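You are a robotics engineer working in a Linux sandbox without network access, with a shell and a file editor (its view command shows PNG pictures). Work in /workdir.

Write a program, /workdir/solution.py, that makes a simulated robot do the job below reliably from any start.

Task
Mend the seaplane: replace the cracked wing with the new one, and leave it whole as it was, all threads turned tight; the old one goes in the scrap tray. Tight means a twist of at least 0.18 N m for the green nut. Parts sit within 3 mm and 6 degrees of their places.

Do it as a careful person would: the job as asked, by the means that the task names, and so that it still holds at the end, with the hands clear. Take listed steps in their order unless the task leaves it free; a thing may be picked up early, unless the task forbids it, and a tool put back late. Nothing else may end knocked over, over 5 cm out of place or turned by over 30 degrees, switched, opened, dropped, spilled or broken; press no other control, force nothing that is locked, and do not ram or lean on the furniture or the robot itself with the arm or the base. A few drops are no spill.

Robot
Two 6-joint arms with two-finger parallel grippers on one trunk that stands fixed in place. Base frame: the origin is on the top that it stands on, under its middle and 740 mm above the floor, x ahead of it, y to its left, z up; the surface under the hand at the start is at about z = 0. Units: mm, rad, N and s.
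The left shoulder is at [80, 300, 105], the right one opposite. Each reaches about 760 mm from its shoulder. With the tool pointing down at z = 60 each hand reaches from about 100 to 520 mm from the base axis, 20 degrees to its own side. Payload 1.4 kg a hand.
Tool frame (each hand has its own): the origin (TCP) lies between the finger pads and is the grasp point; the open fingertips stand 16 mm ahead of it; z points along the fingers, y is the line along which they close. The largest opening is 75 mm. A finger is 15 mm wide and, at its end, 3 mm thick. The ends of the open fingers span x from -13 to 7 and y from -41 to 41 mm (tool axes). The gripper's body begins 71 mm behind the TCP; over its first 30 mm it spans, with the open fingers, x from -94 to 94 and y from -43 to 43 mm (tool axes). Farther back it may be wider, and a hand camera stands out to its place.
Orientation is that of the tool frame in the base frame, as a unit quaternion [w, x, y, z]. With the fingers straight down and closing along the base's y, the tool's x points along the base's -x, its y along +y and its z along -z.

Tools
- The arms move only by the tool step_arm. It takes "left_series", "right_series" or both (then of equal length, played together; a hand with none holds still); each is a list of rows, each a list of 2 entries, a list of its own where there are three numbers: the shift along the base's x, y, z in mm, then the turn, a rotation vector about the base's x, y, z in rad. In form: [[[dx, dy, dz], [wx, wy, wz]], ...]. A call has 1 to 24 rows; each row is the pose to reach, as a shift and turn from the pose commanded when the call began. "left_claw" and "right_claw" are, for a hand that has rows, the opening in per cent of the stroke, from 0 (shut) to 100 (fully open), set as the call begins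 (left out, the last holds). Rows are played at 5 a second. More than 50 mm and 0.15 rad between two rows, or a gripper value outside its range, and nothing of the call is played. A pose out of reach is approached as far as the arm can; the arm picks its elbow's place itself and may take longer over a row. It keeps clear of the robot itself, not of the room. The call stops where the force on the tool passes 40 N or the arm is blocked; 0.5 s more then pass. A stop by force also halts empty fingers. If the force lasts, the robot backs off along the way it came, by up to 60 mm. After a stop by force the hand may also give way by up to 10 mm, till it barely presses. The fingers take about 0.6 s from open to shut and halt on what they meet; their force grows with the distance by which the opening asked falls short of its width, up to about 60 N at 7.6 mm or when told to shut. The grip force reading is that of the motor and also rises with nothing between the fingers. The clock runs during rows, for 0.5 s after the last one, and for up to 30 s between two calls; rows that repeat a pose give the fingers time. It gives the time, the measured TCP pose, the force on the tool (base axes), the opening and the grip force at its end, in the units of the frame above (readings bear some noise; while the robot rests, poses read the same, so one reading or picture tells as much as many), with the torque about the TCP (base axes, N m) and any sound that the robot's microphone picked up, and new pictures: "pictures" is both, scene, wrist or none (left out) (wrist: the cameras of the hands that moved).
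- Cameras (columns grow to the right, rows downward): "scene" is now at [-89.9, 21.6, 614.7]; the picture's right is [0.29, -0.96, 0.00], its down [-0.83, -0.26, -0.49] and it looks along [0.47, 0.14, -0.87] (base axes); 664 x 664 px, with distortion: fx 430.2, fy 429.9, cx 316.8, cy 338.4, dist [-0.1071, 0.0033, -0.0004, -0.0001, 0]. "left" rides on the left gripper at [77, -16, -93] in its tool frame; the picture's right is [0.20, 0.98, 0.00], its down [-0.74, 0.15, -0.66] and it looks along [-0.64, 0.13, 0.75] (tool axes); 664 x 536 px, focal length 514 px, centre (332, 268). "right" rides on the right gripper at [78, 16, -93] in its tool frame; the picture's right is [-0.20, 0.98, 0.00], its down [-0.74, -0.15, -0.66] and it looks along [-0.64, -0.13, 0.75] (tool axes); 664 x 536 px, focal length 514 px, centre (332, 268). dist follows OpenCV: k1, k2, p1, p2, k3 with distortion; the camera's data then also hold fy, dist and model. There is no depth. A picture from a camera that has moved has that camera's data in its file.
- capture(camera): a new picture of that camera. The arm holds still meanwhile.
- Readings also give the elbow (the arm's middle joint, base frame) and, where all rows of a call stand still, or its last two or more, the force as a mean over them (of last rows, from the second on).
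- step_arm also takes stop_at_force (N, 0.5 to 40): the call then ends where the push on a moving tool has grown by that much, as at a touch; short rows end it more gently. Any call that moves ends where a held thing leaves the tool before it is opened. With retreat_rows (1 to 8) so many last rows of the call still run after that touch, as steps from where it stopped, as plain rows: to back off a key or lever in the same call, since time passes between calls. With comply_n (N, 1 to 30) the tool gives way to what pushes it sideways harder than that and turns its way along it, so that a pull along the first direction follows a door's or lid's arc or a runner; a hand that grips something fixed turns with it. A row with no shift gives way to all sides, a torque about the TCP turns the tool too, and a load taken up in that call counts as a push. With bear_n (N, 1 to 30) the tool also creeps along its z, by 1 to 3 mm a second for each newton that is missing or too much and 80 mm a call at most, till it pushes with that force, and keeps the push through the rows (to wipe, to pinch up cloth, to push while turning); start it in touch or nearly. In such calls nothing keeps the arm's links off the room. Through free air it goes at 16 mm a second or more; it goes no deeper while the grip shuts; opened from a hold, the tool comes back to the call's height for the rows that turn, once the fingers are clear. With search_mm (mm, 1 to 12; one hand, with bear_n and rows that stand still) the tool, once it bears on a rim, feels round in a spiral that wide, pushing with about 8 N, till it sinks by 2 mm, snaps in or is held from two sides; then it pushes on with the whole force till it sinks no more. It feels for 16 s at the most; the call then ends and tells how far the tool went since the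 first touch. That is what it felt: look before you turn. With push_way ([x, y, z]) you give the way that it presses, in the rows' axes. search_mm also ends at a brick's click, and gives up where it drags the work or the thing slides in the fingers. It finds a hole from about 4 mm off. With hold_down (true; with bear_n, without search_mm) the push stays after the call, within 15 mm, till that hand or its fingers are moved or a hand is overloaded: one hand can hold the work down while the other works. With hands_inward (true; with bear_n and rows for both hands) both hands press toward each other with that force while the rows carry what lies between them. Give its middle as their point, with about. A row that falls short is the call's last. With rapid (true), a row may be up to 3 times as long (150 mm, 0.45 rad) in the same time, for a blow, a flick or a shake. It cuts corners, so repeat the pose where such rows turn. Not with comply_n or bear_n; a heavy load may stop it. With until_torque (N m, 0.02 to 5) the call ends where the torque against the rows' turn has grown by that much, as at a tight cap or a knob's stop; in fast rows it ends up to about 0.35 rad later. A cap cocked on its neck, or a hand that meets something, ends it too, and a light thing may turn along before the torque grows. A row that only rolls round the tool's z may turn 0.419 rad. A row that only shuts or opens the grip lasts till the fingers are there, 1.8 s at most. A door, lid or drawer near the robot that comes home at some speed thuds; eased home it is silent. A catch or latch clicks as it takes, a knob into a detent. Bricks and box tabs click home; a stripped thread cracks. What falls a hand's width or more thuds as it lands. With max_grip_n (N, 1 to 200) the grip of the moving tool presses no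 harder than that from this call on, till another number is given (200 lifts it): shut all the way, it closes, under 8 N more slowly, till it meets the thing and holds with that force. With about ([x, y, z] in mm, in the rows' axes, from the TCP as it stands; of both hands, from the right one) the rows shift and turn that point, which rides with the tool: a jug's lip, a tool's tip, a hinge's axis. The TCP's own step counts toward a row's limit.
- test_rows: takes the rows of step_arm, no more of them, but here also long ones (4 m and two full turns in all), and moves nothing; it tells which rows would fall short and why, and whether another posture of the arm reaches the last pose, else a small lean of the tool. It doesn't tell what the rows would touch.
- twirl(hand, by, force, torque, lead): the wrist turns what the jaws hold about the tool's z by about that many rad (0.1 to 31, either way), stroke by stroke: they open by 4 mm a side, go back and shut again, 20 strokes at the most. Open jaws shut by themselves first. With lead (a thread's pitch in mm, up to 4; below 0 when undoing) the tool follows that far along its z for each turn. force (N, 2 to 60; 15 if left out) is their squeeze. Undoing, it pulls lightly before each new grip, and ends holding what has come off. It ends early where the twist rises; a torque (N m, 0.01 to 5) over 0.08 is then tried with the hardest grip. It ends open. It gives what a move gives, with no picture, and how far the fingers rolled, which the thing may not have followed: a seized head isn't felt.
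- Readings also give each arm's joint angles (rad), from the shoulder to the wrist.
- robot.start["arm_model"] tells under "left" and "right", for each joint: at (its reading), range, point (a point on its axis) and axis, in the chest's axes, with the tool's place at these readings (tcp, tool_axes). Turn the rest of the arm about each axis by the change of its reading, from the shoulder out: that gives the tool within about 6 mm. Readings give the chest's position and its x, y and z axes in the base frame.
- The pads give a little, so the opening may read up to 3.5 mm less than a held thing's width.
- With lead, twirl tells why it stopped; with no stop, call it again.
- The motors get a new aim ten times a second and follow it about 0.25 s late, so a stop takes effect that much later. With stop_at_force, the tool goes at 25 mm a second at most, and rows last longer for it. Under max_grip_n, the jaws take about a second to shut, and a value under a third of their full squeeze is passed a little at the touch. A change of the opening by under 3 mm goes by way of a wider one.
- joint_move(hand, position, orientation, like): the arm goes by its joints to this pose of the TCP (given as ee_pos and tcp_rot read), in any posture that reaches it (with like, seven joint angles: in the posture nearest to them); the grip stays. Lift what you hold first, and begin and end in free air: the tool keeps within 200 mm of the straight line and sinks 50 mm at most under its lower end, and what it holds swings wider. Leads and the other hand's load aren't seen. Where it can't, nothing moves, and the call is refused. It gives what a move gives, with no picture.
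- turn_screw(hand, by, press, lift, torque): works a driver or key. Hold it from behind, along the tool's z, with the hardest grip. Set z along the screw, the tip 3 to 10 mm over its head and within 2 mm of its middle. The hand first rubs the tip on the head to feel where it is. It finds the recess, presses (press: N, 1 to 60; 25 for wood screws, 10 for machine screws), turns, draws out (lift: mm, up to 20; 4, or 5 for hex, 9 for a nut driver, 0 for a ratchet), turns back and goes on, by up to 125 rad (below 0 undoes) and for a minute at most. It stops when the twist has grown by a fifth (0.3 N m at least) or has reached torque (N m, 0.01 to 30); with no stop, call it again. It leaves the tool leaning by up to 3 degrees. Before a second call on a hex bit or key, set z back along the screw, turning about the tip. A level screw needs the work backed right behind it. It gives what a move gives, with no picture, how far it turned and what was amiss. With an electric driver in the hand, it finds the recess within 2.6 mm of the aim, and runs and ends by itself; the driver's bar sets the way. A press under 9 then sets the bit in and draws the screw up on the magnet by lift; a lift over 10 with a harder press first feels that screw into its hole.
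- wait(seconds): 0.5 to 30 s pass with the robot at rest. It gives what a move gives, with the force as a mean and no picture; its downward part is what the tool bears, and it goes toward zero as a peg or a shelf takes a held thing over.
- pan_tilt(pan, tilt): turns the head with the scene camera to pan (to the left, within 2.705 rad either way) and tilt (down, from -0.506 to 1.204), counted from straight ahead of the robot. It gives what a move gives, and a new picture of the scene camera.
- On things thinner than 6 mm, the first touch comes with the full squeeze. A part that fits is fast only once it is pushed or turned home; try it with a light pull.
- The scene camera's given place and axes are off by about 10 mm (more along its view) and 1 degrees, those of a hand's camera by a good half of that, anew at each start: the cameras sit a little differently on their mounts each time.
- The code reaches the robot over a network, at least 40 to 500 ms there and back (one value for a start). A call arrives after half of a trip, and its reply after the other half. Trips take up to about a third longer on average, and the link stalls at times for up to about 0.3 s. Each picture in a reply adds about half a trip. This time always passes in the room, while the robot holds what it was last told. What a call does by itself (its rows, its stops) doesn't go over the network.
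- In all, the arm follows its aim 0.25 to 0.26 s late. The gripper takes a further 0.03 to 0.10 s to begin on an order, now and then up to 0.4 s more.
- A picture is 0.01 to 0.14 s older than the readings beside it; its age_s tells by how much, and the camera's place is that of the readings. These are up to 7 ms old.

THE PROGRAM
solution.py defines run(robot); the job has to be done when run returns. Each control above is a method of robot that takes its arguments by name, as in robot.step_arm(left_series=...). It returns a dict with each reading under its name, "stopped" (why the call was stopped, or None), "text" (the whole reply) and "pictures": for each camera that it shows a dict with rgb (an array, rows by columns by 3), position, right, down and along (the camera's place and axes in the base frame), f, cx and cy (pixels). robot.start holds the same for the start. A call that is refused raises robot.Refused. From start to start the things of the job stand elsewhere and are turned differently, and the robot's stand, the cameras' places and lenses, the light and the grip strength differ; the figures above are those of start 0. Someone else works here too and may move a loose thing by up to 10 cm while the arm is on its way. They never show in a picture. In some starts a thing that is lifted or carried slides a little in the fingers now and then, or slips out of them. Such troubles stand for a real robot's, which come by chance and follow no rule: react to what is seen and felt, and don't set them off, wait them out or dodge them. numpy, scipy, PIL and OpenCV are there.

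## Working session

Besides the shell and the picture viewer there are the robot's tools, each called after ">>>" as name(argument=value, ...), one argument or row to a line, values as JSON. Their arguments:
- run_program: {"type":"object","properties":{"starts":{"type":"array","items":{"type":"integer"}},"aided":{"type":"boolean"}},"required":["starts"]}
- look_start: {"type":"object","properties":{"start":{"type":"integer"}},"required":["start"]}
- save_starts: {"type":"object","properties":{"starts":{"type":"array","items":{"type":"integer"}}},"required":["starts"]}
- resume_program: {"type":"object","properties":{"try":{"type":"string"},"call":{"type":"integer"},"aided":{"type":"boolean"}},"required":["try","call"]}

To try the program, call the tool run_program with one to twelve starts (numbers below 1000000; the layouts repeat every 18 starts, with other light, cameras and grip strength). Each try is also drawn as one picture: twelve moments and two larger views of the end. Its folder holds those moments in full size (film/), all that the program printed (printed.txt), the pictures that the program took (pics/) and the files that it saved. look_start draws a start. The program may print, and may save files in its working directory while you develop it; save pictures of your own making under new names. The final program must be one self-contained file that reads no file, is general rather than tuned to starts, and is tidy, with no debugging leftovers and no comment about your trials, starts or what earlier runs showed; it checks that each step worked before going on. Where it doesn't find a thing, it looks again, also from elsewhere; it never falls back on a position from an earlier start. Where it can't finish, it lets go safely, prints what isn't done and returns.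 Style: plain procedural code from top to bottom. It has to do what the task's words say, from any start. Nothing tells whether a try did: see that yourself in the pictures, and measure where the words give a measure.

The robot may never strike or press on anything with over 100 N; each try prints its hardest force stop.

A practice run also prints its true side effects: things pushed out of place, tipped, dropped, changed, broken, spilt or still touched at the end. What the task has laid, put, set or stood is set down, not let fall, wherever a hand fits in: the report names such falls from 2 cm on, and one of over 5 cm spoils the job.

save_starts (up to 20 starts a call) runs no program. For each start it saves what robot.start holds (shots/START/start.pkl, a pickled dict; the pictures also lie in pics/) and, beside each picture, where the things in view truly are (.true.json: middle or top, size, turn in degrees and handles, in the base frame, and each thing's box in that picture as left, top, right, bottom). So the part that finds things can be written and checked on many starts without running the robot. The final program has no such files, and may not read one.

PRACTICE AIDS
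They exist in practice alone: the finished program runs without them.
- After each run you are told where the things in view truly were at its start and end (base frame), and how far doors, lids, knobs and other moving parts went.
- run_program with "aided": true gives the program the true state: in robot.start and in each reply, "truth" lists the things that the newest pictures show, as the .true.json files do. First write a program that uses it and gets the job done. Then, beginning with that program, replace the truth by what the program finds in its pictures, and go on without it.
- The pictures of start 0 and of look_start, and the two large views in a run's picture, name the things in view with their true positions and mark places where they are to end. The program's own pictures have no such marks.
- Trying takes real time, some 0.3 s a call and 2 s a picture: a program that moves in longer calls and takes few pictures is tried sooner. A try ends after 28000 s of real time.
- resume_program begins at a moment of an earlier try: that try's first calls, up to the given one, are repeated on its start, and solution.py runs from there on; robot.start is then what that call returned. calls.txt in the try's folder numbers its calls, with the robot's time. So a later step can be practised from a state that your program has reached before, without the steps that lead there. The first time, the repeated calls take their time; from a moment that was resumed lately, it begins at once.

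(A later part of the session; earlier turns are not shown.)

```bash
cd /workdir && cat src/40_arm.py
```

```text
# ---------------------------------------------------------------- the arms' geometry

LOWEST = np.radians([-140, -88, -88, -176, -88, -118])
HIGHEST = np.radians([140, 118, 85, -2, 88, 118])
DOWN = np.diag([-1.0, 1.0, -1.0])
WRIST_TO_TCP = np.array([44, 0, 166.3])
UPPER_ARM, FOREARM = 264.03, np.array([245.0, 0, 60])
PLAY = 0.11 * DEG
OPEN = 75.0


def foot(hand):
    return np.array([60, 300 * SIDE[hand], 0.0])


def tool_pose(hand, a):
    """The tool's pose at these joint angles."""
    pitch = np.cumsum(a[1:4])
    wrist = [20, 0, 105] + ry(pitch[0]) @ [0, 0, UPPER_ARM] + ry(pitch[1]) @ FOREARM + ry(pitch[2]) @ [0, 0, -74]
    R = rz(a[0]) @ ry(pitch[2]) @ rx(a[4]) @ rz(a[5]) @ DOWN
    return frame(R, foot(hand) + rz(a[0]) @ wrist + R @ WRIST_TO_TCP)


def joints(hand, T):
    """The joint angles for a pose of the tool; beyond its reach the arm is stretched."""
    wrist = T[:3, 3] - T[:3, :3] @ WRIST_TO_TCP - foot(hand)
    swing = np.arctan2(wrist[1], wrist[0])
    M = rz(-swing) @ T[:3, :3] @ DOWN
    pitch = np.arctan2(M[0, 2], M[2, 2])
    x, z = np.hypot(*wrist[:2]) - 20 + 74 * np.sin(pitch), wrist[2] - 105 + 74 * np.cos(pitch)
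    upper, fore, far = UPPER_ARM, np.linalg.norm(FOREARM), np.hypot(x, z)
    shoulder = np.arctan2(x, z) - np.arccos(np.clip((upper ** 2 + far ** 2 - fore ** 2) / (2 * upper * far), -1, 1))
    elbow = (np.arccos(np.clip((far ** 2 - upper ** 2 - fore ** 2) / (2 * upper * fore), -1, 1))
             - np.arctan2(FOREARM[0], FOREARM[2]))
    return np.array([swing, shoulder, elbow, pitch - shoulder - elbow,
                     np.arcsin(np.clip(-M[1, 2], -1, 1)), np.arctan2(M[1, 0], M[1, 1])])


def bend(a, offsets, play):
    """What the true joint angles have more than the motors read: offsets, play and the wrist's sag."""
    return offsets + [play, 0, 0, -0.6 * DEG * np.sin(a[1:4].sum()), -0.6 * DEG * np.sin(a[4]), 0]


def motor_angles(hand, T):
    arm = job.arm[hand]
    a = joints(hand, inv(arm.stand) @ T)
    return a - bend(a, arm.offsets, arm.play)


def true_pose(hand, a):
    arm = job.arm[hand]
    return arm.stand @ tool_pose(hand, a + bend(a, arm.offsets, arm.play))


def spare(hand, T):
    """How far the joints stay from their stops at a pose (rad)."""
    a = motor_angles(hand, T)
    return min((a - LOWEST).min(), (HIGHEST - a).min(), a[2] + 60 * DEG)


def where(hand):
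    return true_pose(hand, job.arm[hand].angles)


def hand_points(width):
    """Points on the fingers and the gripper's body (tool frame), and the room that each needs."""
    points = []
    for z, back, thick in ((16, -5, 3), (6, -15, 5), (-8, -28, 8), (-22, -40, 14), (-38, -55, 20), (-55, -70, 25)):
        for side in (-1, 1):
            points += [[x, side * (width / 2 + 4), z] for x in np.linspace(back, 6, 2 + int(-back / 14))]
            points += [[6, side * (width / 2 + thick), z], [6, side * width / 2, z]]
    points += [[x, y, z] for x in np.linspace(-94, 94, 13) for y in np.linspace(-45, 45, 7) for z in (-71, -110)]
    points += [[x, y, -160] for x in (-100, -44, 20, 94) for y in (-55, 0, 55)]
    points = np.array(points)
    return points, 10 * ramp(points[:, 2], 0, -50)


def shape_points(shape):
    return np.array([[x, y, z] for x0, x1, y0, y1, z0, z1 in shape['boxes']
                     for x in np.linspace(x0, x1, 2 + int((x1 - x0) / 12)) for y in (y0, 0, y1) for z in (z0, z1)])


def distance(points, but=()):
    """Each point's distance from the nearest known thing."""
    nearest = np.full(len(points), 1000.0)
    for name, pose in job.pose.items():
        if name not in but:
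            local, boxes = apply(inv(pose), points)[:, None], SHAPES[name]['boxes']
            beyond = np.maximum(boxes[:, 0::2] - local, local - boxes[:, 1::2])
            nearest = np.minimum(nearest, (np.linalg.norm(np.maximum(beyond, 0), axis=2)
                                           + np.minimum(beyond.max(2), 0)).min(1))
    return nearest


def clearance(T, points, need=0.0, but=()):
    """The least room that points of the tool frame have to spare at the pose T."""
    points = apply(T, points)
    return (np.minimum(distance(points, but), points[:, 2]) - need).min()


# ---------------------------------------------------------------- moving

def take_in(reply):
    """Note a reply's readings."""
    job.now = reply
    for hand in HANDS:
        arm, side = job.arm[hand], SIDE[hand]
        q, (w, x, y, z) = reply[hand + '_joint angles'], reply[hand + '_tcp_rot']
        by_joints = tool_pose(hand, np.array([-side * q[0], q[1], q[3] - np.pi / 2, q[4] - np.pi / 2,
                                              side * (q[5] - np.pi / 2), side * q[6]]))
        read = blend(frame(Rotation.from_quat([x, y, z, w]).as_matrix()), by_joints, 0.5)
        read[:3, 3] = reply[hand + '_ee_pos']
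        angles = joints(hand, read)
        arm.play = float(np.clip(arm.play - (angles[0] - arm.angles[0]), -PLAY, PLAY))
        arm.angles, arm.width = angles, reply[hand + '_grip_width']
    return reply


def order(tool, **how):
    return take_in(getattr(job.robot, tool)(**how))


def play_rows(hand, path, width=None, **how):
    """Play a list of motor angles, one a row; gives why it stopped early, if it did."""
    arm = job.arm[hand]
    if width is not None:
        how[hand + '_claw'] = float(np.clip(100 * width / OPEN, 0, 100))
    poses = [tool_pose(hand, a) for a in path]
    while poses:
        start, rows = tool_pose(hand, arm.angles), []
        while poses and len(rows) < 24 and (not rows or gap(start, poses[0])[1] < 3.0):
            T = poses.pop(0)
            rows.append([(T[:3, 3] - start[:3, 3]).tolist(), turn_of(T[:3, :3] @ start[:3, :3].T).tolist()])
        stopped = order('step_arm', **{hand + '_series': rows}, **how)['stopped']
        if arm.load and arm.width < THICKNESS[arm.load] - 6:
            raise Lost(arm.load)
        if stopped:
            return stopped
    return None


def glide(hand, goal, step=20.0, rest=0, **how):
    """Take the tool straight to a pose."""
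    here = where(hand)
    far, angle = gap(here, goal)
    count = int(max(far / step, angle / 0.1)) + 1
    path = [motor_angles(hand, blend(here, goal, (k + 1) / count)) for k in range(count)]
    return play_rows(hand, path + path[-1:] * rest, **how)


def settle(hand, goal, within=0.7, tries=6):
    """Correct until the tool has come to a pose, against the joints' friction."""
    for _ in range(tries):
        far, angle = gap(where(hand), goal)
        if far < within and angle < within * 0.7 * DEG:
            return True
        if glide(hand, goal, 8.0):
            break
    return False


def set_jaws(hand, width, **how):
    return play_rows(hand, [job.arm[hand].angles] * 3, width, **how)


def swing_path(hand, corners):
    """Motor angles in short steps through the given ones."""
    path = []
    for a, b in zip(corners, corners[1:]):
        poses = [tool_pose(hand, a + (b - a) * t) for t in np.linspace(0, 1, 9)]
        far, angle = 8 * np.max([gap(A, B) for A, B in zip(poses, poses[1:])], axis=0)
        count = int(max(far / 25, angle / 0.1)) + 1
        path += [a + (b - a) * (k + 1) / count for k in range(count)]
    return path


def raised(hand, T, rise):
    """A pose above T, leaning outward where the wrist could not follow otherwise."""
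    T, swing = up(T, rise), motor_angles(hand, T)[0]
    for _ in range(25):
        if motor_angles(hand, T)[3] < HIGHEST[3] - 3 * DEG:
            break
        T = frame(rz(swing) @ ry(-2 * DEG) @ rz(-swing) @ T[:3, :3], T[:3, 3])
    return T


def back_off(hand, rise):
    glide(hand, raised(hand, where(hand), rise), 12.0)


def routes(hand, goal):
    """Ways to a pose as lists of motor angles, the short ones first: up, across (bowed outward or not), down."""
    rises = (0, 35, 75, 125, 185)
    start, end = job.arm[hand].angles, motor_angles(hand, goal)
    firsts = {rise: motor_angles(hand, raised(hand, where(hand), rise)) if rise else start for rise in rises}
    lasts = {rise: motor_angles(hand, raised(hand, goal, rise)) if rise else end for rise in rises}
    for first, last, bow in sorted(product(rises, rises, (0, 80)), key=sum):
        corners = [start] * (first > 0) + [firsts[first]]
        if bow:
            middle = (firsts[first] + lasts[last]) / 2
            outward = at(bow * np.cos(middle[0]), bow * np.sin(middle[0]))
            corners.append(motor_angles(hand, raised(hand, outward @ true_pose(hand, middle), 15)))
        yield swing_path(hand, corners + [lasts[last]] + [end] * (last > 0))


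def travel(hand, goal, width=None):
    """Take the tool, with what it holds, to a pose in free air, over the things on the table."""
    arm, here = job.arm[hand], where(hand)
    for other in HANDS:
        if other != hand:
            park(other)
    arm.parked = False
    points, need = hand_points(max(arm.width, width or 0))
    if arm.load:
        carried = apply(arm.grip, shape_points(SHAPES[arm.load]))
        points, need = np.vstack([points, carried]), np.r_[need, np.zeros(len(carried))]
    room = [clearance(T, points, need, [arm.load]) for T in (here, goal)]
    best, most = None, -15.0
    for path in routes(hand, goal):
        worst = 0.0
        for a in path[:-1]:
            T = true_pose(hand, a)
            wanted = min(25, room[0] - 1 + 0.2 * gap(T, here)[0], room[1] - 1 + 0.2 * gap(T, goal)[0])
            worst = min(worst, clearance(T, points, need, [arm.load]) - wanted)
            if worst <= most:
                break
        if worst > most:
            best, most = path, worst
        if most == 0:
            break
    if best is None:
        raise Stuck(f'the {hand} hand has no free way')
    return play_rows(hand, best, width)


def park(hand):
    """Fold the arm away to its own side."""
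    if not job.arm[hand].parked:
        for arm in job.arm.values():
            arm.parked = True
        travel(hand, true_pose(hand, np.radians([75 * SIDE[hand], -35, 20, -25, 0, 0])))
        job.arm[hand].parked = True
```

```bash
cd /workdir && cat src/30_vision.py
```

```text
# ---------------------------------------------------------------- pictures

def make_view(picture):
    """A picture with its lens and, for each paint, how much each pixel looks like it."""
    rgb = np.asarray(picture['rgb'], np.float32) / 255
    hue, sat, val = cv2.split(cv2.cvtColor(cv2.GaussianBlur(rgb, (0, 0), 0.6), cv2.COLOR_RGB2HSV))
    hue = (hue + 60) % 360 - 60
    lit = ramp(val, 0.07, 0.14)
    greenish = ramp(hue - 11 * ramp(val, 0.4, 0.75), 51, 56)
    paint = {RED: ramp(hue, -25, -14) * ramp(hue, 22, 17) * ramp(sat + 0.12 * ramp(hue, 10, 4), 0.45, 0.58) * lit,
             YELLOW: ramp(hue + 8 * ramp(sat, 0.6, 0.72), 36, 41) * (1 - greenish) * ramp(sat, 0.38, 0.48)
             * ramp(val, 0.2, 0.3),
             GREEN: greenish * ramp(hue, 160, 140) * lit
             * ramp(sat + 0.19 * ramp(hue, 80, 100) * ramp(val, 0.6, 0.45), 0.28, 0.36),
             BLUE: ramp(hue, 208, 215) * ramp(hue, 262, 245) * ramp(sat, 0.29, 0.38) * lit,
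             WOOD: ramp(hue, 16, 21) * ramp(hue, 44, 40) * ramp(sat, 0.28, 0.35) * ramp(sat, 0.8, 0.7)
             * ramp(val, 0.18, 0.26),
             DARK: ramp(val, 0.42, 0.30) * ramp(sat * val, 0.16, 0.10)}
    u, _, vt = np.linalg.svd(np.array([picture['right'], picture['down'], picture['along']], float).T)
    return dict(rgb=rgb, paint=paint, pose=frame(u @ vt, picture['position']), fingers=[],
                focal=np.array([picture['f'], picture.get('fy', picture['f'])]),
                centre=np.array([picture['cx'], picture['cy']]) - 0.5,
                lens=np.array(picture.get('dist', np.zeros(5)), float))


def project(view, points):
    """Pixels of points that are given in the camera's frame."""
    xy = points[..., :2] / np.maximum(points[..., 2:], 5)
    k1, k2, p1, p2, k3 = view['lens']
    if k1:
        x, y = xy[..., 0], xy[..., 1]
        r = np.minimum(x * x + y * y, 2.5)
        g = 1 + r * (k1 + r * (k2 + r * k3))
        xy = np.stack([x * g + 2 * p1 * x * y + p2 * (r + 2 * x * x),
                       y * g + p1 * (r + 2 * y * y) + 2 * p2 * x * y], -1)
    return xy * view['focal'] + view['centre']


def paint_table(view):
    """Add to a picture of the whole table the paints OTHER (all but bare table) and GREY (the tray's)."""
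    rgb = cv2.GaussianBlur(view['rgb'], (0, 0), 1.2)
    total = rgb.sum(2) + 0.05
    tint = np.dstack([(rgb[..., 2] - rgb[..., 0]) / total, (3 * rgb[..., 1] - rgb.sum(2)) / total, total])
    x, y = np.meshgrid(np.arange(120, 460, 10), np.arange(-400, 400, 10))
    pixels = project(view, apply(inv(view['pose']), np.c_[x.ravel(), y.ravel(), 0 * x.ravel()])).astype(int)
    pixels = pixels[((pixels >= 0) & (pixels < rgb.shape[1::-1])).all(1)]
    samples = tint[pixels[:, 1], pixels[:, 0]]
    blue, green, light = np.median(samples[samples[:, 0] > np.percentile(samples[:, 0], 30)], axis=0)
    view['paint'][OTHER] = 1 - (ramp(tint[..., 0] - blue, -0.055, -0.04) * ramp(tint[..., 0] - blue, 0.10, 0.07)
                                * ramp(np.abs(tint[..., 1] - green), 0.06, 0.04) * ramp(total / light, 0.35, 0.5))
    view['paint'][GREY] = (np.maximum(view['paint'][OTHER], ramp(total / light, 0.7, 0.6))
                           * ramp(total / light, 0.9, 0.7) * ramp(np.ptp(rgb, axis=2), 0.16, 0.10))


def cast(things, rays):
    """Depth and paint of the first solid on each ray; things are (model, pose in the camera's frame)."""
    depth, paint = np.full(len(rays), np.inf), np.full(len(rays), -1)
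    for shape, T in things:
        ways, eye = rays @ T[:3, :3], inv(T)[:3, 3]
        for piece in shape['solids']:
            slope = ways @ piece['planes'][:, :3].T
            slope[np.abs(slope) < 1e-9] = 1e-9
            t = -(piece['planes'][:, :3] @ eye + piece['planes'][:, 3]) / slope
            enter, leave = np.where(slope < 0, t, 0).max(1), np.where(slope > 0, t, np.inf).min(1)
            hit = (enter < leave) & (enter < depth)
            depth[hit], paint[hit] = enter[hit], piece['paint']
    return depth, paint


def outline(view, shape, T, things):
    """The edge points of a shape at T that should show: in its frame, as pixels, their normals, paints."""
    sight = unit(shape['points'] - inv(T)[:3, 3])
    a, b = (shape['first'] * sight).sum(1), (shape['second'] * sight).sum(1)
    k = np.nonzero(np.where(shape['flat'], a < -0.2, a * b < 0))[0]
    out = unit(np.cross(sight[k], shape['tangent'][k]))
    out *= np.sign((out * shape['outward'][k]).sum(1))[:, None]
    points = shape['points'][k] + out * shape['bevel'][k, None]
    seen, out = apply(T, points), out @ T[:3, :3].T
    pixels = project(view, seen)
    ok = ((seen[:, 2] > 20) & (pixels > 4).all(1) & (pixels < np.array(view['rgb'].shape[1::-1]) - 5).all(1)
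          & (np.abs(seen[:, :2]).max(1) < 1.1 * seen[:, 2]))
    k, points, seen, out, pixels = k[ok], points[ok], seen[ok], out[ok], pixels[ok]
    run = unit(project(view, seen + 0.5 * shape['tangent'][k] @ T[:3, :3].T) - pixels)
    normals = np.c_[run[:, 1], -run[:, 0]]
    normals *= np.sign((normals * (project(view, seen + 0.5 * out) - pixels)).sum(1))[:, None]
    aside = out * (2.2 * seen[:, 2:] / view['focal'][0])
    depth, paint = cast(things, unit(np.vstack([seen - aside, seen + aside])))
    depth, paint = depth.reshape(2, -1) - np.linalg.norm(seen, axis=1), paint.reshape(2, -1)
    own, slack = shape['paint'][k], 3 + 4 * np.linalg.norm(aside, axis=1)
    ok = np.where(shape['flat'][k], (np.abs(depth) < slack).all(0),
                  (paint[0] == own) & (paint[1] != own) & (depth[0] > -12 - slack) & (depth[1] > -slack))
    return points[ok], pixels[ok], normals[ok], own[ok]


def profiles(image, pixels, normals, steps):
    q = (pixels[:, None] + normals[:, None] * steps[..., None]).astype(np.float32)
    return cv2.remap(image, q[..., 0], q[..., 1], cv2.INTER_LINEAR, borderMode=cv2.BORDER_REPLICATE)


def find_edges(view, pixels, normals, paints, reach):
    """Where along each normal the paint ends, to a fraction of a pixel, and whether it clearly does."""
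    steps = np.arange(-reach - 3.0, reach + 4)[None]
    inside = np.zeros((len(pixels), steps.size))
    for paint in np.unique(paints):
        k = paints == paint
        if paint in view['paint']:
            inside[k] = profiles(view['paint'][paint], pixels[k], normals[k], steps)
        else:
            bright = profiles(view['rgb'], pixels[k], normals[k], steps).max(2)
            bright = ramp(bright / np.maximum(np.percentile(bright, 80, axis=1)[:, None], 0.05), 0.6, 0.9)
            inside[k] = bright if paint == FACE else 1 - bright
    n = 2 * reach + 1
    score = sum(inside[:, i:n + i] - inside[:, i + 4:n + i + 4] for i in range(3)) / 3
    best = (score - 0.25 * np.abs(steps[:, 3:-3]) / reach).argmax(1)
    offset = best - float(reach)
    for _ in range(2):
        colour = profiles(view['rgb'], pixels, normals, offset[:, None] + np.arange(-3, 3.1, 0.5))
        beyond = colour[:, -3:].mean(1)
        step = colour[:, :3].mean(1) - beyond
        share = ((colour[:, 2:-2] - beyond[:, None]) * step[:, None]).sum(2)
        offset += 0.5 * np.clip(share / np.maximum((step * step).sum(1), 1e-4)[:, None], 0, 1).sum(1) - 2.25
    ok = ((score[np.arange(len(best)), best] > 0.5) & (np.linalg.norm(step, axis=1) > 0.08)
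          & (np.abs(offset - best + reach) < 2.2))
    return pixels + normals * offset[:, None], ok


def fit(view, group, guess, spread, others=(), reach=12, prior=None):
    """Fit a rigid group of (model, place in the group) to the picture's edges.

    `spread` is how far (mm and rad, in the group's axes) it may lie from `prior`, by default the guess.
    `others` are (model, pose) that may hide it. Gives the pose, the number of edge points
    that agree, their share of those that should show, and the pose's uncertainty.
    """
    camera = inv(view['pose'])
    T, T0 = camera @ guess, camera @ (guess if prior is None else prior)
    fixed = [(shape, camera @ X) for shape, X in others] + view['fingers']
    stiff = np.diag(1 / np.array(spread, float) ** 2)
    reaches = [int(reach)]
    while reaches[-1] > 3:
        reaches.append(max(3, int(reaches[-1] * 0.65)))
    for width in [reaches[0]] + reaches + [3]:
        things = [(shape, T @ X) for shape, X in group] + fixed
        found = [outline(view, shape, T @ X, things) for shape, X in group]
        points = np.vstack([apply(X, f[0]) for f, (_, X) in zip(found, group)])
        pixels, normals, paints = (np.concatenate([f[i] for f in found]) for i in (1, 2, 3))
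        expected = len(points)
        if expected < 8:
            return SimpleNamespace(pose=guess, count=0, share=0.0, expected=expected, doubt=np.array(spread))
        pixels, ok = find_edges(view, pixels, normals, paints, width)
        points, pixels, normals = points[ok], pixels[ok], normals[ok]
        scale = max(0.7, width / 4)
        for _ in range(4):
            seen = apply(T, points)
            here = project(view, seen)
            miss = ((here - pixels) * normals).sum(1)
            slope = np.stack([((project(view, seen + 0.01 * axis) - here) * normals).sum(1) * 100
                              for axis in T[:3, :3].T], 1)
            J = np.c_[slope, np.cross(points, slope)]
            weight = 1 / (1 + (miss / scale) ** 2) / (2.2 * scale) ** 2
            H = J.T @ (J * weight[:, None]) + stiff
            T = T @ twist(-np.linalg.solve(H, J.T @ (weight * miss) + stiff @ untwist(inv(T0) @ T)))
    count = int((np.abs(miss) < 1.3).sum())
    return SimpleNamespace(pose=view['pose'] @ T, count=count, share=count / expected, expected=expected,
                           doubt=np.sqrt(np.diag(np.linalg.inv(H))))


CELL = 2.5
AREA = (-20.0, 760.0, -620.0, 620.0)


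def from_above(view, image, z, outside=0.0):
    """An image laid onto the level z, in cells of the table's area (rows along y, columns along x)."""
    x, y = np.meshgrid(np.arange(AREA[0], AREA[1], CELL), np.arange(AREA[2], AREA[3], CELL))
    seen = apply(inv(view['pose']), np.stack([x, y, np.full(x.shape, z)], -1))
    pixels = project(view, seen).astype(np.float32)
    pixels[(seen[..., 2] < 20) | (np.abs(seen[..., :2]).max(-1) > 1.2 * seen[..., 2])] = -10
    return cv2.remap(image.astype(np.float32), pixels[..., 0], pixels[..., 1], cv2.INTER_LINEAR,
                     borderValue=outside)


def stencil(polygon, yaw, size):
    """A polygon as a filter: +1 in all on its inside, -1 in all on a band round it."""
    inside = np.zeros((2 * size + 1, 2 * size + 1), np.uint8)
    cv2.fillPoly(inside, [np.round((polygon @ rz(yaw)[:2, :2].T / CELL + size) * 16).astype(np.int32)], 1, shift=4)
    band = cv2.dilate(inside, np.ones((9, 9), np.uint8)) - cv2.dilate(inside, np.ones((5, 5), np.uint8))
    return (inside / inside.sum() - 0.7 * band / band.sum()).astype(np.float32)


def search(view, tops, z, yaws, near=None, within=150.0, count=4):
    """The level poses at the height z where the painted tops show best, as (score, pose)."""
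    layers = [from_above(view, view['paint'][paint], z + height) for paint, height, _ in tops]
    size = int(max(np.linalg.norm(polygon, axis=1).max() for _, _, polygon in tops) / CELL) + 6
    scores = np.array([sum(cv2.filter2D(layer, -1, stencil(top[2], yaw, size), borderType=cv2.BORDER_CONSTANT)
                           for layer, top in zip(layers, tops)) for yaw in yaws]) / len(tops)
    best, which = scores.max(0), scores.argmax(0)
    x, y = np.meshgrid(np.arange(AREA[0], AREA[1], CELL), np.arange(AREA[2], AREA[3], CELL))
    if near is not None:
        best[np.hypot(x - near[0], y - near[1]) > within] = -1
    found = []
    for _ in range(count):
        k = np.unravel_index(best.argmax(), best.shape)
        if best[k] > 0.2:
            found.append((float(best[k]), at(x[k], y[k], z, yaws[which[k]])))
        best[np.hypot(x - x[k], y - y[k]) < 25] = -1
    return found
```

```bash
cd /workdir && cat src/50_see.py
```

```text
# ---------------------------------------------------------------- looking

HEAD_POSES = [(0.0, 1.05), (0.6, 1.05), (-0.6, 1.05), (0.0, 1.2)]
# Looks at the plane that show an arm's errors: distance, roll, sway to the side, lean (mm and degrees).
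LOOKS = [(130, 0, 0, 20), (110, -50, 12, 16), (100, -100, 0, 8), (80, -20, -15, 8),
         (130, 45, 15, 32), (90, 100, 0, 8), (110, 70, -15, 16)]


def usual_mount(hand):
    s = SIDE[hand]
    u, _, vt = np.linalg.svd(np.array([[0.2027 * s, 0.9792, 0], [-0.7388, 0.1527 * s, -0.6565],
                                       [-0.6428, 0.1332 * s, 0.7544]]).T)
    return frame(u @ vt, (77.6, -16 * s, -93.7))


def jaws(hand):
    return [(FINGERS[side], at(y=side * job.arm[hand].width / 2)) for side in (-1, 1)]


def mounted(hand, view):
    """A hand's picture, placed where its camera truly is."""
    mount = job.arm[hand].mount
    return dict(view, pose=where(hand) @ mount, fingers=[(shape, inv(mount) @ X) for shape, X in jaws(hand)])


def hand_view(hand):
    play_rows(hand, [job.arm[hand].angles], pictures='wrist')
    return mounted(hand, make_view(job.now['pictures'][hand]))


def scene_view(pan=HEAD_POSES[0][0], tilt=HEAD_POSES[0][1]):
    view = make_view(order('pan_tilt', pan=pan, tilt=tilt)['pictures']['scene'])
    view['pose'] = view['pose'] @ job.scene_mount
    paint_table(view)
    return view


def plane_group(but=()):
    """The body and the parts on it, each with its place in the plane's frame."""
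    return [(SHAPES[name], inv(job.pose['body']) @ job.pose[name]) for name in job.on_plane if name not in but]


def put_plane(pose):
    shift = level(pose, 0) @ inv(job.pose['body'])
    for name in job.on_plane:
        job.pose[name] = shift @ job.pose[name]


def others(but):
    """The known parts that may hide others, with their poses."""
    for hand, arm in job.arm.items():
        if arm.load:
            job.pose[arm.load] = where(hand) @ arm.grip
    return [(SHAPES[name], pose) for name, pose in job.pose.items() if name in PLACES and name not in but]


def reach_for(view, point, doubt):
    """How many pixels an edge near a point may be off if the point is `doubt` mm off."""
    return min(90, 4 + 2 * doubt * view['focal'][0] / np.linalg.norm(view['pose'][:3, 3] - point))


def group_tops(group):
    return [(paint, X[2, 3] + z, apply(X, np.c_[polygon, np.zeros(len(polygon))])[:, :2])
            for shape, X in group for paint, z, polygon in shape['tops']]


def sight_plane(view, doubt, tilt=0.003, but=()):
    """Fit the plane, known to about `doubt` mm, in a picture; None if it doesn't show well."""
    group, guess = plane_group(but), job.pose['body']
    hiding = others([name for name in job.on_plane if name not in but])
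    spread = [doubt, doubt, 200 * tilt, tilt, tilt, doubt / 80]
    best = fit(view, group, guess, spread, hiding, reach_for(view, up(guess, 100)[:3, 3], doubt))
    if best.share < 0.6:
        for _, pose in search(view, group_tops(group), 0, yaw_of(guess) + np.arange(-60, 61, 4) * DEG,
                              guess[:2, 3], count=3):
            found = fit(view, group, pose, np.maximum(spread, [10, 10, 0, 0, 0, 0.1]), hiding, 15 + 300 * tilt)
            best = max(best, found, key=lambda f: f.count * f.share)
    return best if best.share > 0.45 and best.count > 30 else None


def follow_plane(view, doubt=4, but=()):
    """Note where the plane is now; gives its fit, or None."""
    found = sight_plane(view, doubt, but=but)
    if found:
        jump = level(found.pose, 0) @ inv(job.pose['body'])
        if gap(found.pose, job.pose['body'])[0] > 20:
            job.home = jump @ job.home
        put_plane(found.pose)
    return found


def view_pose(hand, point, far, roll, sway=0.0, least_lean=12, room=25):
    """A pose from which the hand's camera sees a point, or None."""
    swing = np.arctan2(*(point - foot(hand))[1::-1])
    points, need = hand_points(OPEN)
    for lean in range(least_lean, 50, 4):
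        R = rz(swing) @ ry(-lean * DEG) @ rx(sway * DEG) @ rz(roll * DEG) @ DOWN
        T = frame(R, point - R @ [-15, 0, far])
        while clearance(T, points, need) < room and T[2, 3] < 400:
            T = T @ at(z=-5)
        if spare(hand, T) > 6 * DEG and T[2, 3] < 400:
            return T
    return None


def arm_errors(hand, x):
    """From numbers of unit spread: the joints' offsets, how the arm stands, and where its camera sits."""
    stand = twist(np.r_[x[6:9] * [3, 3, 1.5], x[9] * 0.3 * DEG, (x[10] * 0.5 - 1) * DEG, 0])
    return (x[:6] * np.radians([1.5, 1.2, 1.2, 2.5, 2, 3]), frame(p=foot(hand)) @ stand @ frame(p=-foot(hand)),
            frame(turn(x[11:14] * 0.25 * DEG)) @ job.arm[hand].mount_by_fingers)


def solve_arms(sightings, x, start):
    """Find the arms' errors and the plane's place that best explain how the hands saw the plane."""
    middle = at(z=100)

    def unpack(x):
        return ({'left': arm_errors('left', x[:14]), 'right': arm_errors('right', x[14:28])},
                start @ at(30 * x[28], 30 * x[29], 0, 0.1 * x[30]))

    def misses(x):
        errors, plane = unpack(x)
        rows = []
        for hand, a, play, seen in sightings:
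            offsets, stand, mount = errors[hand]
            camera = stand @ tool_pose(hand, a + bend(a, offsets, play)) @ mount
            rows.append(untwist(inv(plane @ middle) @ camera @ seen @ middle) / ([0.35] * 3 + [0.12 * DEG] * 3))
        return np.r_[np.ravel(rows), x]

    for loss in ('soft_l1', 'cauchy'):
        x = least_squares(misses, x, loss=loss, f_scale=3.0, max_nfev=15, ftol=1e-3).x
    errors, plane = unpack(x)
    for hand, arm in job.arm.items():
        arm.offsets, arm.stand, arm.mount = errors[hand]
    put_plane(plane)
    return x


def calibrate():
    """Learn where the hands and cameras truly are from many looks at the plane; tells whether they sufficed."""
    sightings, x, start = [], np.zeros(31), job.pose['body']
    for hand in HANDS:
        arm, mounts, seen = job.arm[hand], [], 0
        for far, roll, sway, lean in LOOKS:
            doubt = 25 if seen == 0 else 10 if seen < 3 else 4
            goal = view_pose(hand, up(job.pose['body'], 105)[:3, 3], far, roll * SIDE[hand], sway, lean, 20 + doubt)
            if goal is None:
                continue
            travel(hand, goal, OPEN)
            view = hand_view(hand)
            fingers = fit(dict(view, pose=usual_mount(hand), fingers=[]), jaws(hand), at(),
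                          [4, 4, 4, 0.004, 0.004, 0.004], reach=30)
            if fingers.share > 0.4:
                mounts.append(untwist(fingers.pose))
                arm.mount = arm.mount_by_fingers = inv(twist(np.median(mounts, axis=0))) @ usual_mount(hand)
            view = mounted(hand, view)
            found = sight_plane(view, doubt, doubt / 250)
            if found and seen > 1 and gap(found.pose, job.pose['body'])[0] > 25:
                seen = 0
                break
            if found:
                seen += 1
                sightings.append((hand, arm.angles, arm.play, inv(view['pose']) @ found.pose))
                x = solve_arms(sightings, x, start)
        park(hand)
        if seen < 4 or not mounts:
            return False
    return True


def find_plane():
    """Find the whole plane with the head's camera."""
    group = [(SHAPES[name], PLACES[name]) for name in job.on_plane]
    tops = [(YELLOW, 127, rounded(240, 48, 20)), BODY['tops'][0]]
    for head in HEAD_POSES:
        view = scene_view(*head)
        for _, pose in search(view, tops, 0, np.arange(0, 360, 6) * DEG, count=2):
            found = fit(view, group, pose, [30, 30, 10, 0.015, 0.015, 0.2], reach=8)
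            if found.share > 0.45:
                job.pose.update({name: level(found.pose, 0) @ PLACES[name] for name in job.on_plane})
                return view, found.pose
    raise Stuck('the seaplane was not found')


def find_furniture(view):
    """Note where the tray and the leaflet stand, and how far each spot of bare table is from its border."""
    tray = search(view, TRAY['tops'], 0, np.arange(-90, 90, 3) * DEG, (330, -150), 330, 1)
    if tray and tray[0][0] > 0.45:
        job.pose['tray'] = tray[0][1]
    leaflet = search(view, LEAFLET['tops'], 0, np.arange(-15, 16, 3) * DEG, (470, 50), 200, 1)
    if leaflet and leaflet[0][0] > 0.35:
        job.pose['leaflet'] = leaflet[0][1]
    bare = cv2.medianBlur((from_above(view, view['paint'][OTHER], 0, 1.0) < 0.6).astype(np.uint8), 5)
    job.room = cv2.distanceTransform(bare, cv2.DIST_L2, 3) * CELL


def height_of(name):
    return SHAPES[name]['boxes'][0, 5]


def symmetry(name):
    return 60 * DEG if name in NUTS else np.pi


def nearest_turn(name, pose, like):
    """Of the poses of a part that look alike, the one turned most like `like`."""
    step = symmetry(name)
    return pose @ at(yaw=step * round(wrap(yaw_of(like) - yaw_of(pose)) / step))


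def candidates(view, name, z, near=None, within=150.0):
    """Level poses where a part seems to lie and no part like it is known to."""
    twins = [pose for other, pose in job.pose.items() if other != name and SHAPES[other] is SHAPES[name]]
    yaws = np.arange(0, symmetry(name), (15 if name in NUTS else 4) * DEG)
    return [(score, pose) for score, pose in search(view, SHAPES[name]['tops'], z, yaws, near, within, 6)
            if all(sight_gap(view, pose, twin) > (18 if name in NUTS else 40) for twin in twins)]


def sight_gap(view, A, B):
    """How far the middle of B lies beside the line of sight to A."""
    eye = view['pose'][:3, 3]
    return np.linalg.norm(np.cross(unit(A[:3, 3] - eye), B[:3, 3] - eye))


def sight_part(view, name, doubt=4):
    """Fit a loose part near its noted pose, or failing that anywhere around; note its pose if it shows well."""
    group, guess, hiding = [(SHAPES[name], at())], job.pose[name], others([name])
    spread = [doubt, doubt, 2.5, 0.015, 0.015, 0.3 if name in NUTS else 0.1]
    best = fit(view, group, guess, spread, hiding, reach_for(view, guess[:3, 3], doubt))
    if best.share < 0.6:
        for z in {round(guess[2, 3]), height_of(name)}:
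            for _, pose in candidates(view, name, z, guess[:2, 3])[:3]:
                found = fit(view, group, nearest_turn(name, pose, guess), spread, hiding, 18)
                best = max(best, found, key=lambda f: f.count * f.share)
    if best.share < 0.5 or best.count < 20:
        return False
    job.pose[name] = best.pose
    return True


def sight_on_studs(view, name):
    """Note from a picture the plane's pose and a part's on the studs, if it shows there."""
    plane = follow_plane(view, 5, but=[name])
    if not plane:
        return False
    x, _, z = PLACES[name][:3, 3]
    noted = inv(job.pose['body']) @ job.pose[name] if name in job.on_plane else None
    if name in NUTS:
        heights, spread = (SEATED + 1, FREE - 6, FREE - 1), [0.15, 0.15, 1.5, 0.003, 0.003, 0.3]
        guesses = [level(noted, noted[2, 3]) @ at(yaw=yaw * DEG) for yaw in (0, -20, 20) if noted is not None]
        guesses += [at(x, 0, height, yaw * DEG) for height in heights for yaw in (0, -20, 20)]
    else:
        spread = [1, 1, 1.5, 0.02, 0.02, 0.02]
        guesses = [PLACES[name] if noted is None else noted]
    best = None
    for guess in guesses:
        guess = plane.pose @ at(x, 0, guess[2, 3], yaw_of(guess))
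        found = fit(view, [(SHAPES[name], at())], guess, spread, others([name]), 10)
        best = found if best is None or found.share > best.share else best
        if best.share > 0.7:
            break
    local = inv(plane.pose) @ best.pose
    if best.share < 0.5 or best.count < 15 or tilt_of(local) > 3 * DEG:
        return False
    if name not in NUTS and np.linalg.norm(local[:3, 3] - [x, 0, z]) > 2.8:
        return False
    job.pose[name] = job.pose['body'] @ (at(x, 0, local[2, 3], yaw_of(local)) if name in NUTS else level(local, z))
    if name not in job.on_plane:
        job.on_plane.append(name)
    return True


def find_on_studs(name):
    """Look from a few sides whether a part is on its studs."""
    point = (job.pose['body'] @ PLACES[name])[:3, 3]
    hand = min(HANDS, key=lambda hand: np.linalg.norm(point - foot(hand)))
    for roll in (0, 70, -70):
        goal = view_pose(hand, point, 175 - point[2], roll)
        if goal is not None:
            travel(hand, goal, OPEN)
            if sight_on_studs(hand_view(hand), name):
                return True
    return False


def refind_plane():
    for hand in HANDS:
        park(hand)
    if not any(follow_plane(scene_view(*head), 10) for head in HEAD_POSES):
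        raise Stuck('the seaplane was not found again')


def locate(name):
    """Search the table for a loose part with the head's camera."""
    for hand in HANDS:
        park(hand)
    for head in HEAD_POSES:
        view = scene_view(*head)
        found = candidates(view, name, height_of(name) + 14 * (name == 'new wing'))
        if found and found[0][0] > 0.5:
            job.pose[name] = found[0][1]
            return
    raise Stuck(f'the {name} was not found')


def survey():
    """Fold the arms away, find the things, and tune the cameras to the arms."""
    for hand in HANDS:
        glide(hand, frame(ry(-30 * DEG) @ DOWN, up(where(hand), 95)[:3, 3] - [30, 0, 0]))
        job.arm[hand].parked = False
        park(hand)
    view, seen = find_plane()
    for _ in range(4):
        find_furniture(view)
        calibrated, before, plane = calibrate(), seen, job.pose['body']
        view, seen = find_plane()
        if calibrated and gap(before, seen)[0] < 5:
            break
    else:
        raise Stuck('the hands could not get a good look at the seaplane')
    put_plane(plane)
    job.home = job.pose['body']
    job.scene_mount = inv(view['pose']) @ job.home @ inv(seen) @ view['pose']
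    for head in HEAD_POSES:
        job.pose.pop('tray', None)
        find_furniture(scene_view(*head))
        if 'tray' in job.pose:
            break
    else:
        raise Stuck('the scrap tray was not found')
    locate('new wing')
    job.pose['rest'] = level(job.pose['new wing'], 0)
```

```bash
cd /workdir && cat src/60_carry.py
```

```text
# ---------------------------------------------------------------- taking and putting parts

def tip_pose(lean, z):
    """The tool with its fingertips' lowest corner at the height z, leaning about the line they close along."""
    return frame(ry(-lean) @ DOWN, (0, 0, z + 5.5 * abs(np.sin(lean)))) @ at(z=-16)


def tip_height(name):
    """How deep the fingertips reach, in the part's frame."""
    return -5.5 if name in NUTS else -2.0 if name == 'cabin' else -3.5


def grips(name):
    """The ways to hold a part, as (cost, hand, tool pose in the part's frame), the best first."""
    offsets = [0] if name in NUTS else [0, -12, 12] if name == 'cabin' else [0, -18, 18, -55, 55]
    yaws = np.arange(0, 6.28, symmetry(name)) + 90 * DEG * (name in NUTS)
    ways = [(abs(lean) + 0.6 * abs(x), hand, at(x, 0, 0, yaw) @ tip_pose(lean * DEG, tip_height(name)))
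            for x, lean, yaw, hand in product(offsets, range(-30, 31, 6), yaws, HANDS)]
    return sorted(ways, key=lambda way: way[0])


def gape(name):
    return THICKNESS[name] + 17


def way_out(pose, name):
    """How far a part at this pose must rise to be free."""
    local = inv(job.pose['body']) @ pose
    if np.hypot(local[0, 3], local[1, 3]) < 40 and local[2, 3] > 70:
        return STUD_TOP + height_of(name) + 9 - local[2, 3]
    return 45.0


def strain(hand, name, pose, hold):
    """The cost of gripping a part at a pose and lifting it; infinite where the hand can't."""
    T = pose @ hold
    free = min(spare(hand, T), spare(hand, up(T, way_out(pose, name) + 3))) / DEG
    points, need = hand_points(gape(name))
    if free < 3 or clearance(T, points, need, [name]) < 0:
        return np.inf
    return 3 * max(0.0, 9 - free) + 0.03 * np.linalg.norm(T[:3, 3] - foot(hand))


def choose_grip(name, goals, ways):
    """The best of the ways, as (hand, hold), to bring a part from where it is to one of some poses, or None."""
    best, least = None, np.inf
    for cost, hand, hold in ways:
        total = cost + strain(hand, name, job.pose[name], hold) if cost < least else np.inf
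        if total < least:
            total += min((strain(hand, name, goal, hold) for goal in goals), default=0)
            if total < least:
                best, least = (hand, hold), total
    return best


def free_spots(name):
    """Poses on the table where a part may lie, clear of the other things and of the work on the plane."""
    shape = SHAPES[name]
    corners = shape_points(shape)
    corners = corners[corners[:, 2] < 0][::2]
    plane, spots = inv(job.pose['body']), []
    for yaw in np.arange(0, 360, 30) * DEG:
        for x in np.arange(110, 490, 20):
            for y in np.arange(-480, 490, 20):
                points = apply(at(x, y, height_of(name), yaw), corners)
                cells = ((points[:, :2] - [AREA[0], AREA[2]]) / CELL).astype(int)
                local = apply(plane, points)
                if ((cells >= 0).all() and (cells < job.room.shape[::-1]).all()
                        and job.room[cells[:, 1], cells[:, 0]].min() > 18
                        and np.hypot(local[:, 0], local[:, 1] - 10).min() > 135):
                    spots.append(at(x, y, height_of(name), yaw))
    return sorted(spots, key=lambda spot: gap(spot, job.pose['body'])[0])


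def choose_spot(hand, name, hold, takers=()):
    """A free spot near the plane where this hand can lay a part down, and one of the takers can grip it."""
    points, need = hand_points(OPEN)
    best, least = None, np.inf
    for spot in free_spots(name):
        cost = 0.1 * gap(spot, job.pose['body'])[0]
        if cost > least:
            break
        T = spot @ hold
        if spare(hand, up(T, 60)) < 8 * DEG or np.linalg.norm(T[:2, 3] - foot(hand)[:2]) < 190:
            continue
        local = apply(inv(job.pose['body']) @ T, points)
        if (np.hypot(local[:, 0], local[:, 1]) < 165)[local[:, 2] < 160].any():
            continue
        if distance(apply(spot, shape_points(SHAPES[name])), [name]).min() < 32:
            continue
        swing, *_, wrist = motor_angles(hand, T) / DEG
        cost += (strain(hand, name, spot, hold) + 0.05 * abs(wrist - job.arm[hand].angles[5] / DEG)
                 + 0.5 * max(0.0, -SIDE[hand] * swing - 45))
        if cost < least and clearance(raised(hand, T, 130), points, need, [name]) > 30:
            cost += min((strain(taker, name, spot, way) for _, taker, way in takers), default=0)
            if cost < least:
                best, least = spot, cost
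    if best is None:
        raise Stuck(f'there is no free spot for the {name}')
    return best


def look_at(hand, name, doubt):
    """Note from a new picture where a part is; gives how far off its noted pose was."""
    before, view = job.pose[name], hand_view(hand)
    if not (follow_plane(view, doubt) if name in job.on_plane else sight_part(view, name, doubt)):
        raise Lost(name)
    far, angle = gap(before, job.pose[name])
    return far + 40 * angle * (name not in NUTS)


def close_on(hand, name, force=40):
    """Shut the jaws; tells whether they hold the part squarely."""
    set_jaws(hand, 0, max_grip_n=force)
    return -4.0 < job.arm[hand].width - THICKNESS[name] < 1.5


def let_go(hand, rise=45.0):
    """Open the jaws and lift the hand."""
    arm = job.arm[hand]
    name, arm.load = arm.load, None
    set_jaws(hand, min(OPEN, gape(name)) if name else OPEN)
    back_off(hand, rise)


def take(name, goals, ways):
    """Grip a part so that it can be brought to one of the goals, and lift it free. Gives the hand, or None."""
    for _ in range(6):
        choice = choose_grip(name, goals(), ways)
        if choice is None:
            return None
        hand, hold = choice
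        on_plane = name in job.on_plane
        high = STUD_TOP + 12 - job.pose[name][2, 3] - tip_height(name) if on_plane else 50
        travel(hand, raised(hand, job.pose[name] @ hold, high), gape(name))
        if look_at(hand, name, 7) > 14:
            continue
        glide(hand, up(job.pose[name] @ hold, height_of(name) - tip_height(name) + 5), 10.0)
        if look_at(hand, name, 3) < 4:
            T = job.pose[name] @ hold
            glide(hand, up(T, 2), 5.0)
            settle(hand, T, 0.8, 4)
            if gap(where(hand), T)[0] < 2.5 and close_on(hand, name):
                if lift_free(hand, name, way_out(job.pose[name], name)):
                    return hand
            set_jaws(hand, gape(name))
        back_off(hand, high)
    raise Stuck(f'the {name} could not be gripped')


def plane_stands(hand):
    """Whether a new picture shows the plane standing on the table."""
    for look in (lambda: hand_view(hand), scene_view):
        view = look()
        plane = sight_plane(view, 5, 0.03)
        if plane and plane.doubt[2] < 1.5:
            standing = tilt_of(plane.pose) < 1.5 * DEG and plane.pose[2, 3] < 3
            if standing:
                put_plane(plane.pose)
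            return standing
    return False


def lift_free(hand, name, rise):
    """Lift a gripped part straight up; if the plane comes along, set it back. Tells whether the part is free."""
    arm, start, pose, on_plane = job.arm[hand], where(hand), job.pose[name], name in job.on_plane
    arm.load, arm.grip = name, inv(start) @ pose
    arm.grip[1, 3] = 0
    if on_plane:
        job.on_plane.remove(name)
    for height in np.linspace(0, rise, 2 + int(rise / 18))[1:]:
        glide(hand, up(start, height), 5.0)
    settle(hand, up(start, rise), 2.0, 3)
    if not on_plane or plane_stands(hand):
        return True
    for height in (rise / 2, 2, 0):
        glide(hand, up(start, height), 4.0)
    arm.load, job.pose[name] = None, pose
    job.on_plane.append(name)
    return False


def check_grip(hand, view):
    """Note from a picture how the part sits in the fingers now."""
    arm = job.arm[hand]
    name, hiding = arm.load, others([arm.load])
    for doubt in (3, 12):
        yaw = 0.02 if name not in NUTS else 0.04
        axes = np.abs(inv(arm.grip)[:3, 1])
        spread = np.r_[doubt - (doubt - 0.7) * axes, yaw + doubt * 0.012 * axes]
        found = fit(view, [(SHAPES[name], at())], job.pose[name], spread, hiding,
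                    reach_for(view, job.pose[name][:3, 3], doubt))
        if found.share > 0.55:
            job.pose[name], arm.grip = found.pose, inv(where(hand)) @ found.pose
            return True
    return False


def lower(hand, goal, heights):
    """Bring the held part down over its goal through these heights; tells whether nothing blocked it."""
    T = goal @ inv(job.arm[hand].grip)
    for height in heights:
        drop = where(hand)[2, 3] - T[2, 3] - height
        stopped = glide(hand, up(T, height), max(2.0, drop / 4))
        if stopped or where(hand)[2, 3] - T[2, 3] - max(height, 0) > 3.0:
            return False
    return True


def lay_down(hand, goal):
    """Set the held part down on a level surface and let go; tells whether it lies there."""
    arm = job.arm[hand]
    name = arm.load
    travel(hand, up(goal, 45) @ inv(arm.grip))
    check_grip(hand, hand_view(hand))
    if not lower(hand, goal, (36, 18, 6, 2, -1.5)) and (where(hand) @ arm.grip)[2, 3] > goal[2, 3] + 5:
        back_off(hand, 45)
        return False
    job.pose[name] = goal
    let_go(hand, 35)
    look_at(hand, name, 4)
    return True


def line_up(hand, place, gap_below):
    """Hold the part just over the studs' tips, in line with them; gives its goal, or None."""
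    arm = job.arm[hand]
    name = arm.load
    high = STUD_TOP + height_of(name) - place[2, 3]
    travel(hand, up(job.pose['body'] @ place, high + gap_below + 3) @ inv(arm.grip))
    for _ in range(5):
        view = hand_view(hand)
        before = job.pose['body'] @ place @ inv(arm.grip)
        if not (check_grip(hand, view) and follow_plane(view)):
            return None
        T = job.pose['body'] @ place @ inv(arm.grip)
        far, angle = gap(before, T)
        if far > 10:
            travel(hand, up(T, high + gap_below + 3))
        else:
            settle(hand, up(T, high + gap_below), 0.7, 4)
        if far < 1.5 and angle < 2 * DEG:
            return job.pose['body'] @ place
    return None


def slide_on(hand, place):
    """Lower the held part over the two studs and let go; tells whether it went down."""
    arm = job.arm[hand]
    name = arm.load
    high = STUD_TOP + height_of(name) - place[2, 3]
    for aside in ((0, 0), (0, 0), (1.5, 0), (-1.5, 0), (0, 1.5), (0, -1.5)):
        goal = line_up(hand, place, 6)
        if goal is None:
            continue
        heights = [high + 3.5, high + 1, high - 2, high - 6, *np.arange(high - 13, 5, -13), 2, -2]
        if lower(hand, goal @ at(*aside), heights):
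            job.pose[name] = goal
            job.on_plane.append(name)
            let_go(hand, 30)
            return True
        glide(hand, up(goal, high + 9) @ inv(arm.grip), 5.0)
    return False


def recover(name):
    """Lift the hands clear, and find the plane and a lost part again."""
    for hand, arm in job.arm.items():
        if not arm.parked:
            arm.load = None
            set_jaws(hand, max(arm.width, gape(name)))
            back_off(hand, 40)
    if name in job.on_plane:
        job.on_plane.remove(name)
    last = job.pose.pop(name)
    refind_plane()
    if not find_on_studs(name):
        locate(name)
    if name not in NUTS:
        job.pose[name] = nearest_turn(name, job.pose[name], last)


def keep_trying(name, done, attempt):
    """Repeat an attempt on a part until its aim is reached."""
    for _ in range(7):
        if done():
            return
        try:
            attempt()
        except Lost:
            recover(name)
    if not done():
        raise Stuck(f'the work on the {name} did not succeed')


def put_aside(hand, takers=()):
    name = job.arm[hand].load
    for _ in range(3):
        if lay_down(hand, choose_spot(hand, name, inv(job.arm[hand].grip), takers)):
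            return
        find_furniture(scene_view())
    raise Stuck(f'the {name} could not be laid down')


def take_off(name):
    """Lift a part off the studs and lay it on the table."""
    def attempt():
        put_aside(take_for(name, list, grips(name)))

    keep_trying(name, lambda: name not in job.on_plane, attempt)


def take_for(name, goals, ways):
    """Take a part in one of these ways for one of the goals, first laying it elsewhere if need be."""
    hand = take(name, goals, ways)
    if hand is None:
        hand = take(name, list, grips(name))
        if hand is not None:
            put_aside(hand, [(cost, taker, hold) for cost, taker, hold in ways
                             if min((strain(taker, name, goal, hold) for goal in goals()), default=0) < np.inf][:12])
            hand = take(name, goals, ways)
    if hand is None:
        raise Stuck(f'the {name} is out of reach')
    return hand


def easiest(hand, goals):
    arm = job.arm[hand]
    return min(goals, key=lambda goal: strain(hand, arm.load, goal, inv(arm.grip)))


def in_tray(name):
    x, y, z = np.abs(apply(inv(job.pose['tray']) @ job.pose[name], shape_points(SHAPES[name]))).max(0)
    return x < 160 and y < 55 and z < 22


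def scrap(name):
    """Lay a part in the tray."""
    def goals():
        return [job.pose['tray'] @ at(0, 0, 4 + height_of(name), yaw) for yaw in (0, np.pi)]

    def attempt():
        hand = take_for(name, goals, grips(name))
        if not lay_down(hand, easiest(hand, goals())):
            put_aside(hand)

    keep_trying(name, lambda: in_tray(name), attempt)


def put_on(name):
    """Bring a part to its place on the studs."""
    def goals():
        return [job.pose['body'] @ PLACES[name] @ at(yaw=yaw) for yaw in (0, np.pi)[:1 + (name == 'new wing')]]

    def attempt():
        hand = take_for(name, goals, grips(name))
        if not slide_on(hand, inv(job.pose['body']) @ easiest(hand, goals())):
            put_aside(hand)
        elif not sight_on_studs(hand_view(hand), name):
            raise Lost(name)

    keep_trying(name, lambda: name in job.on_plane, attempt)
```

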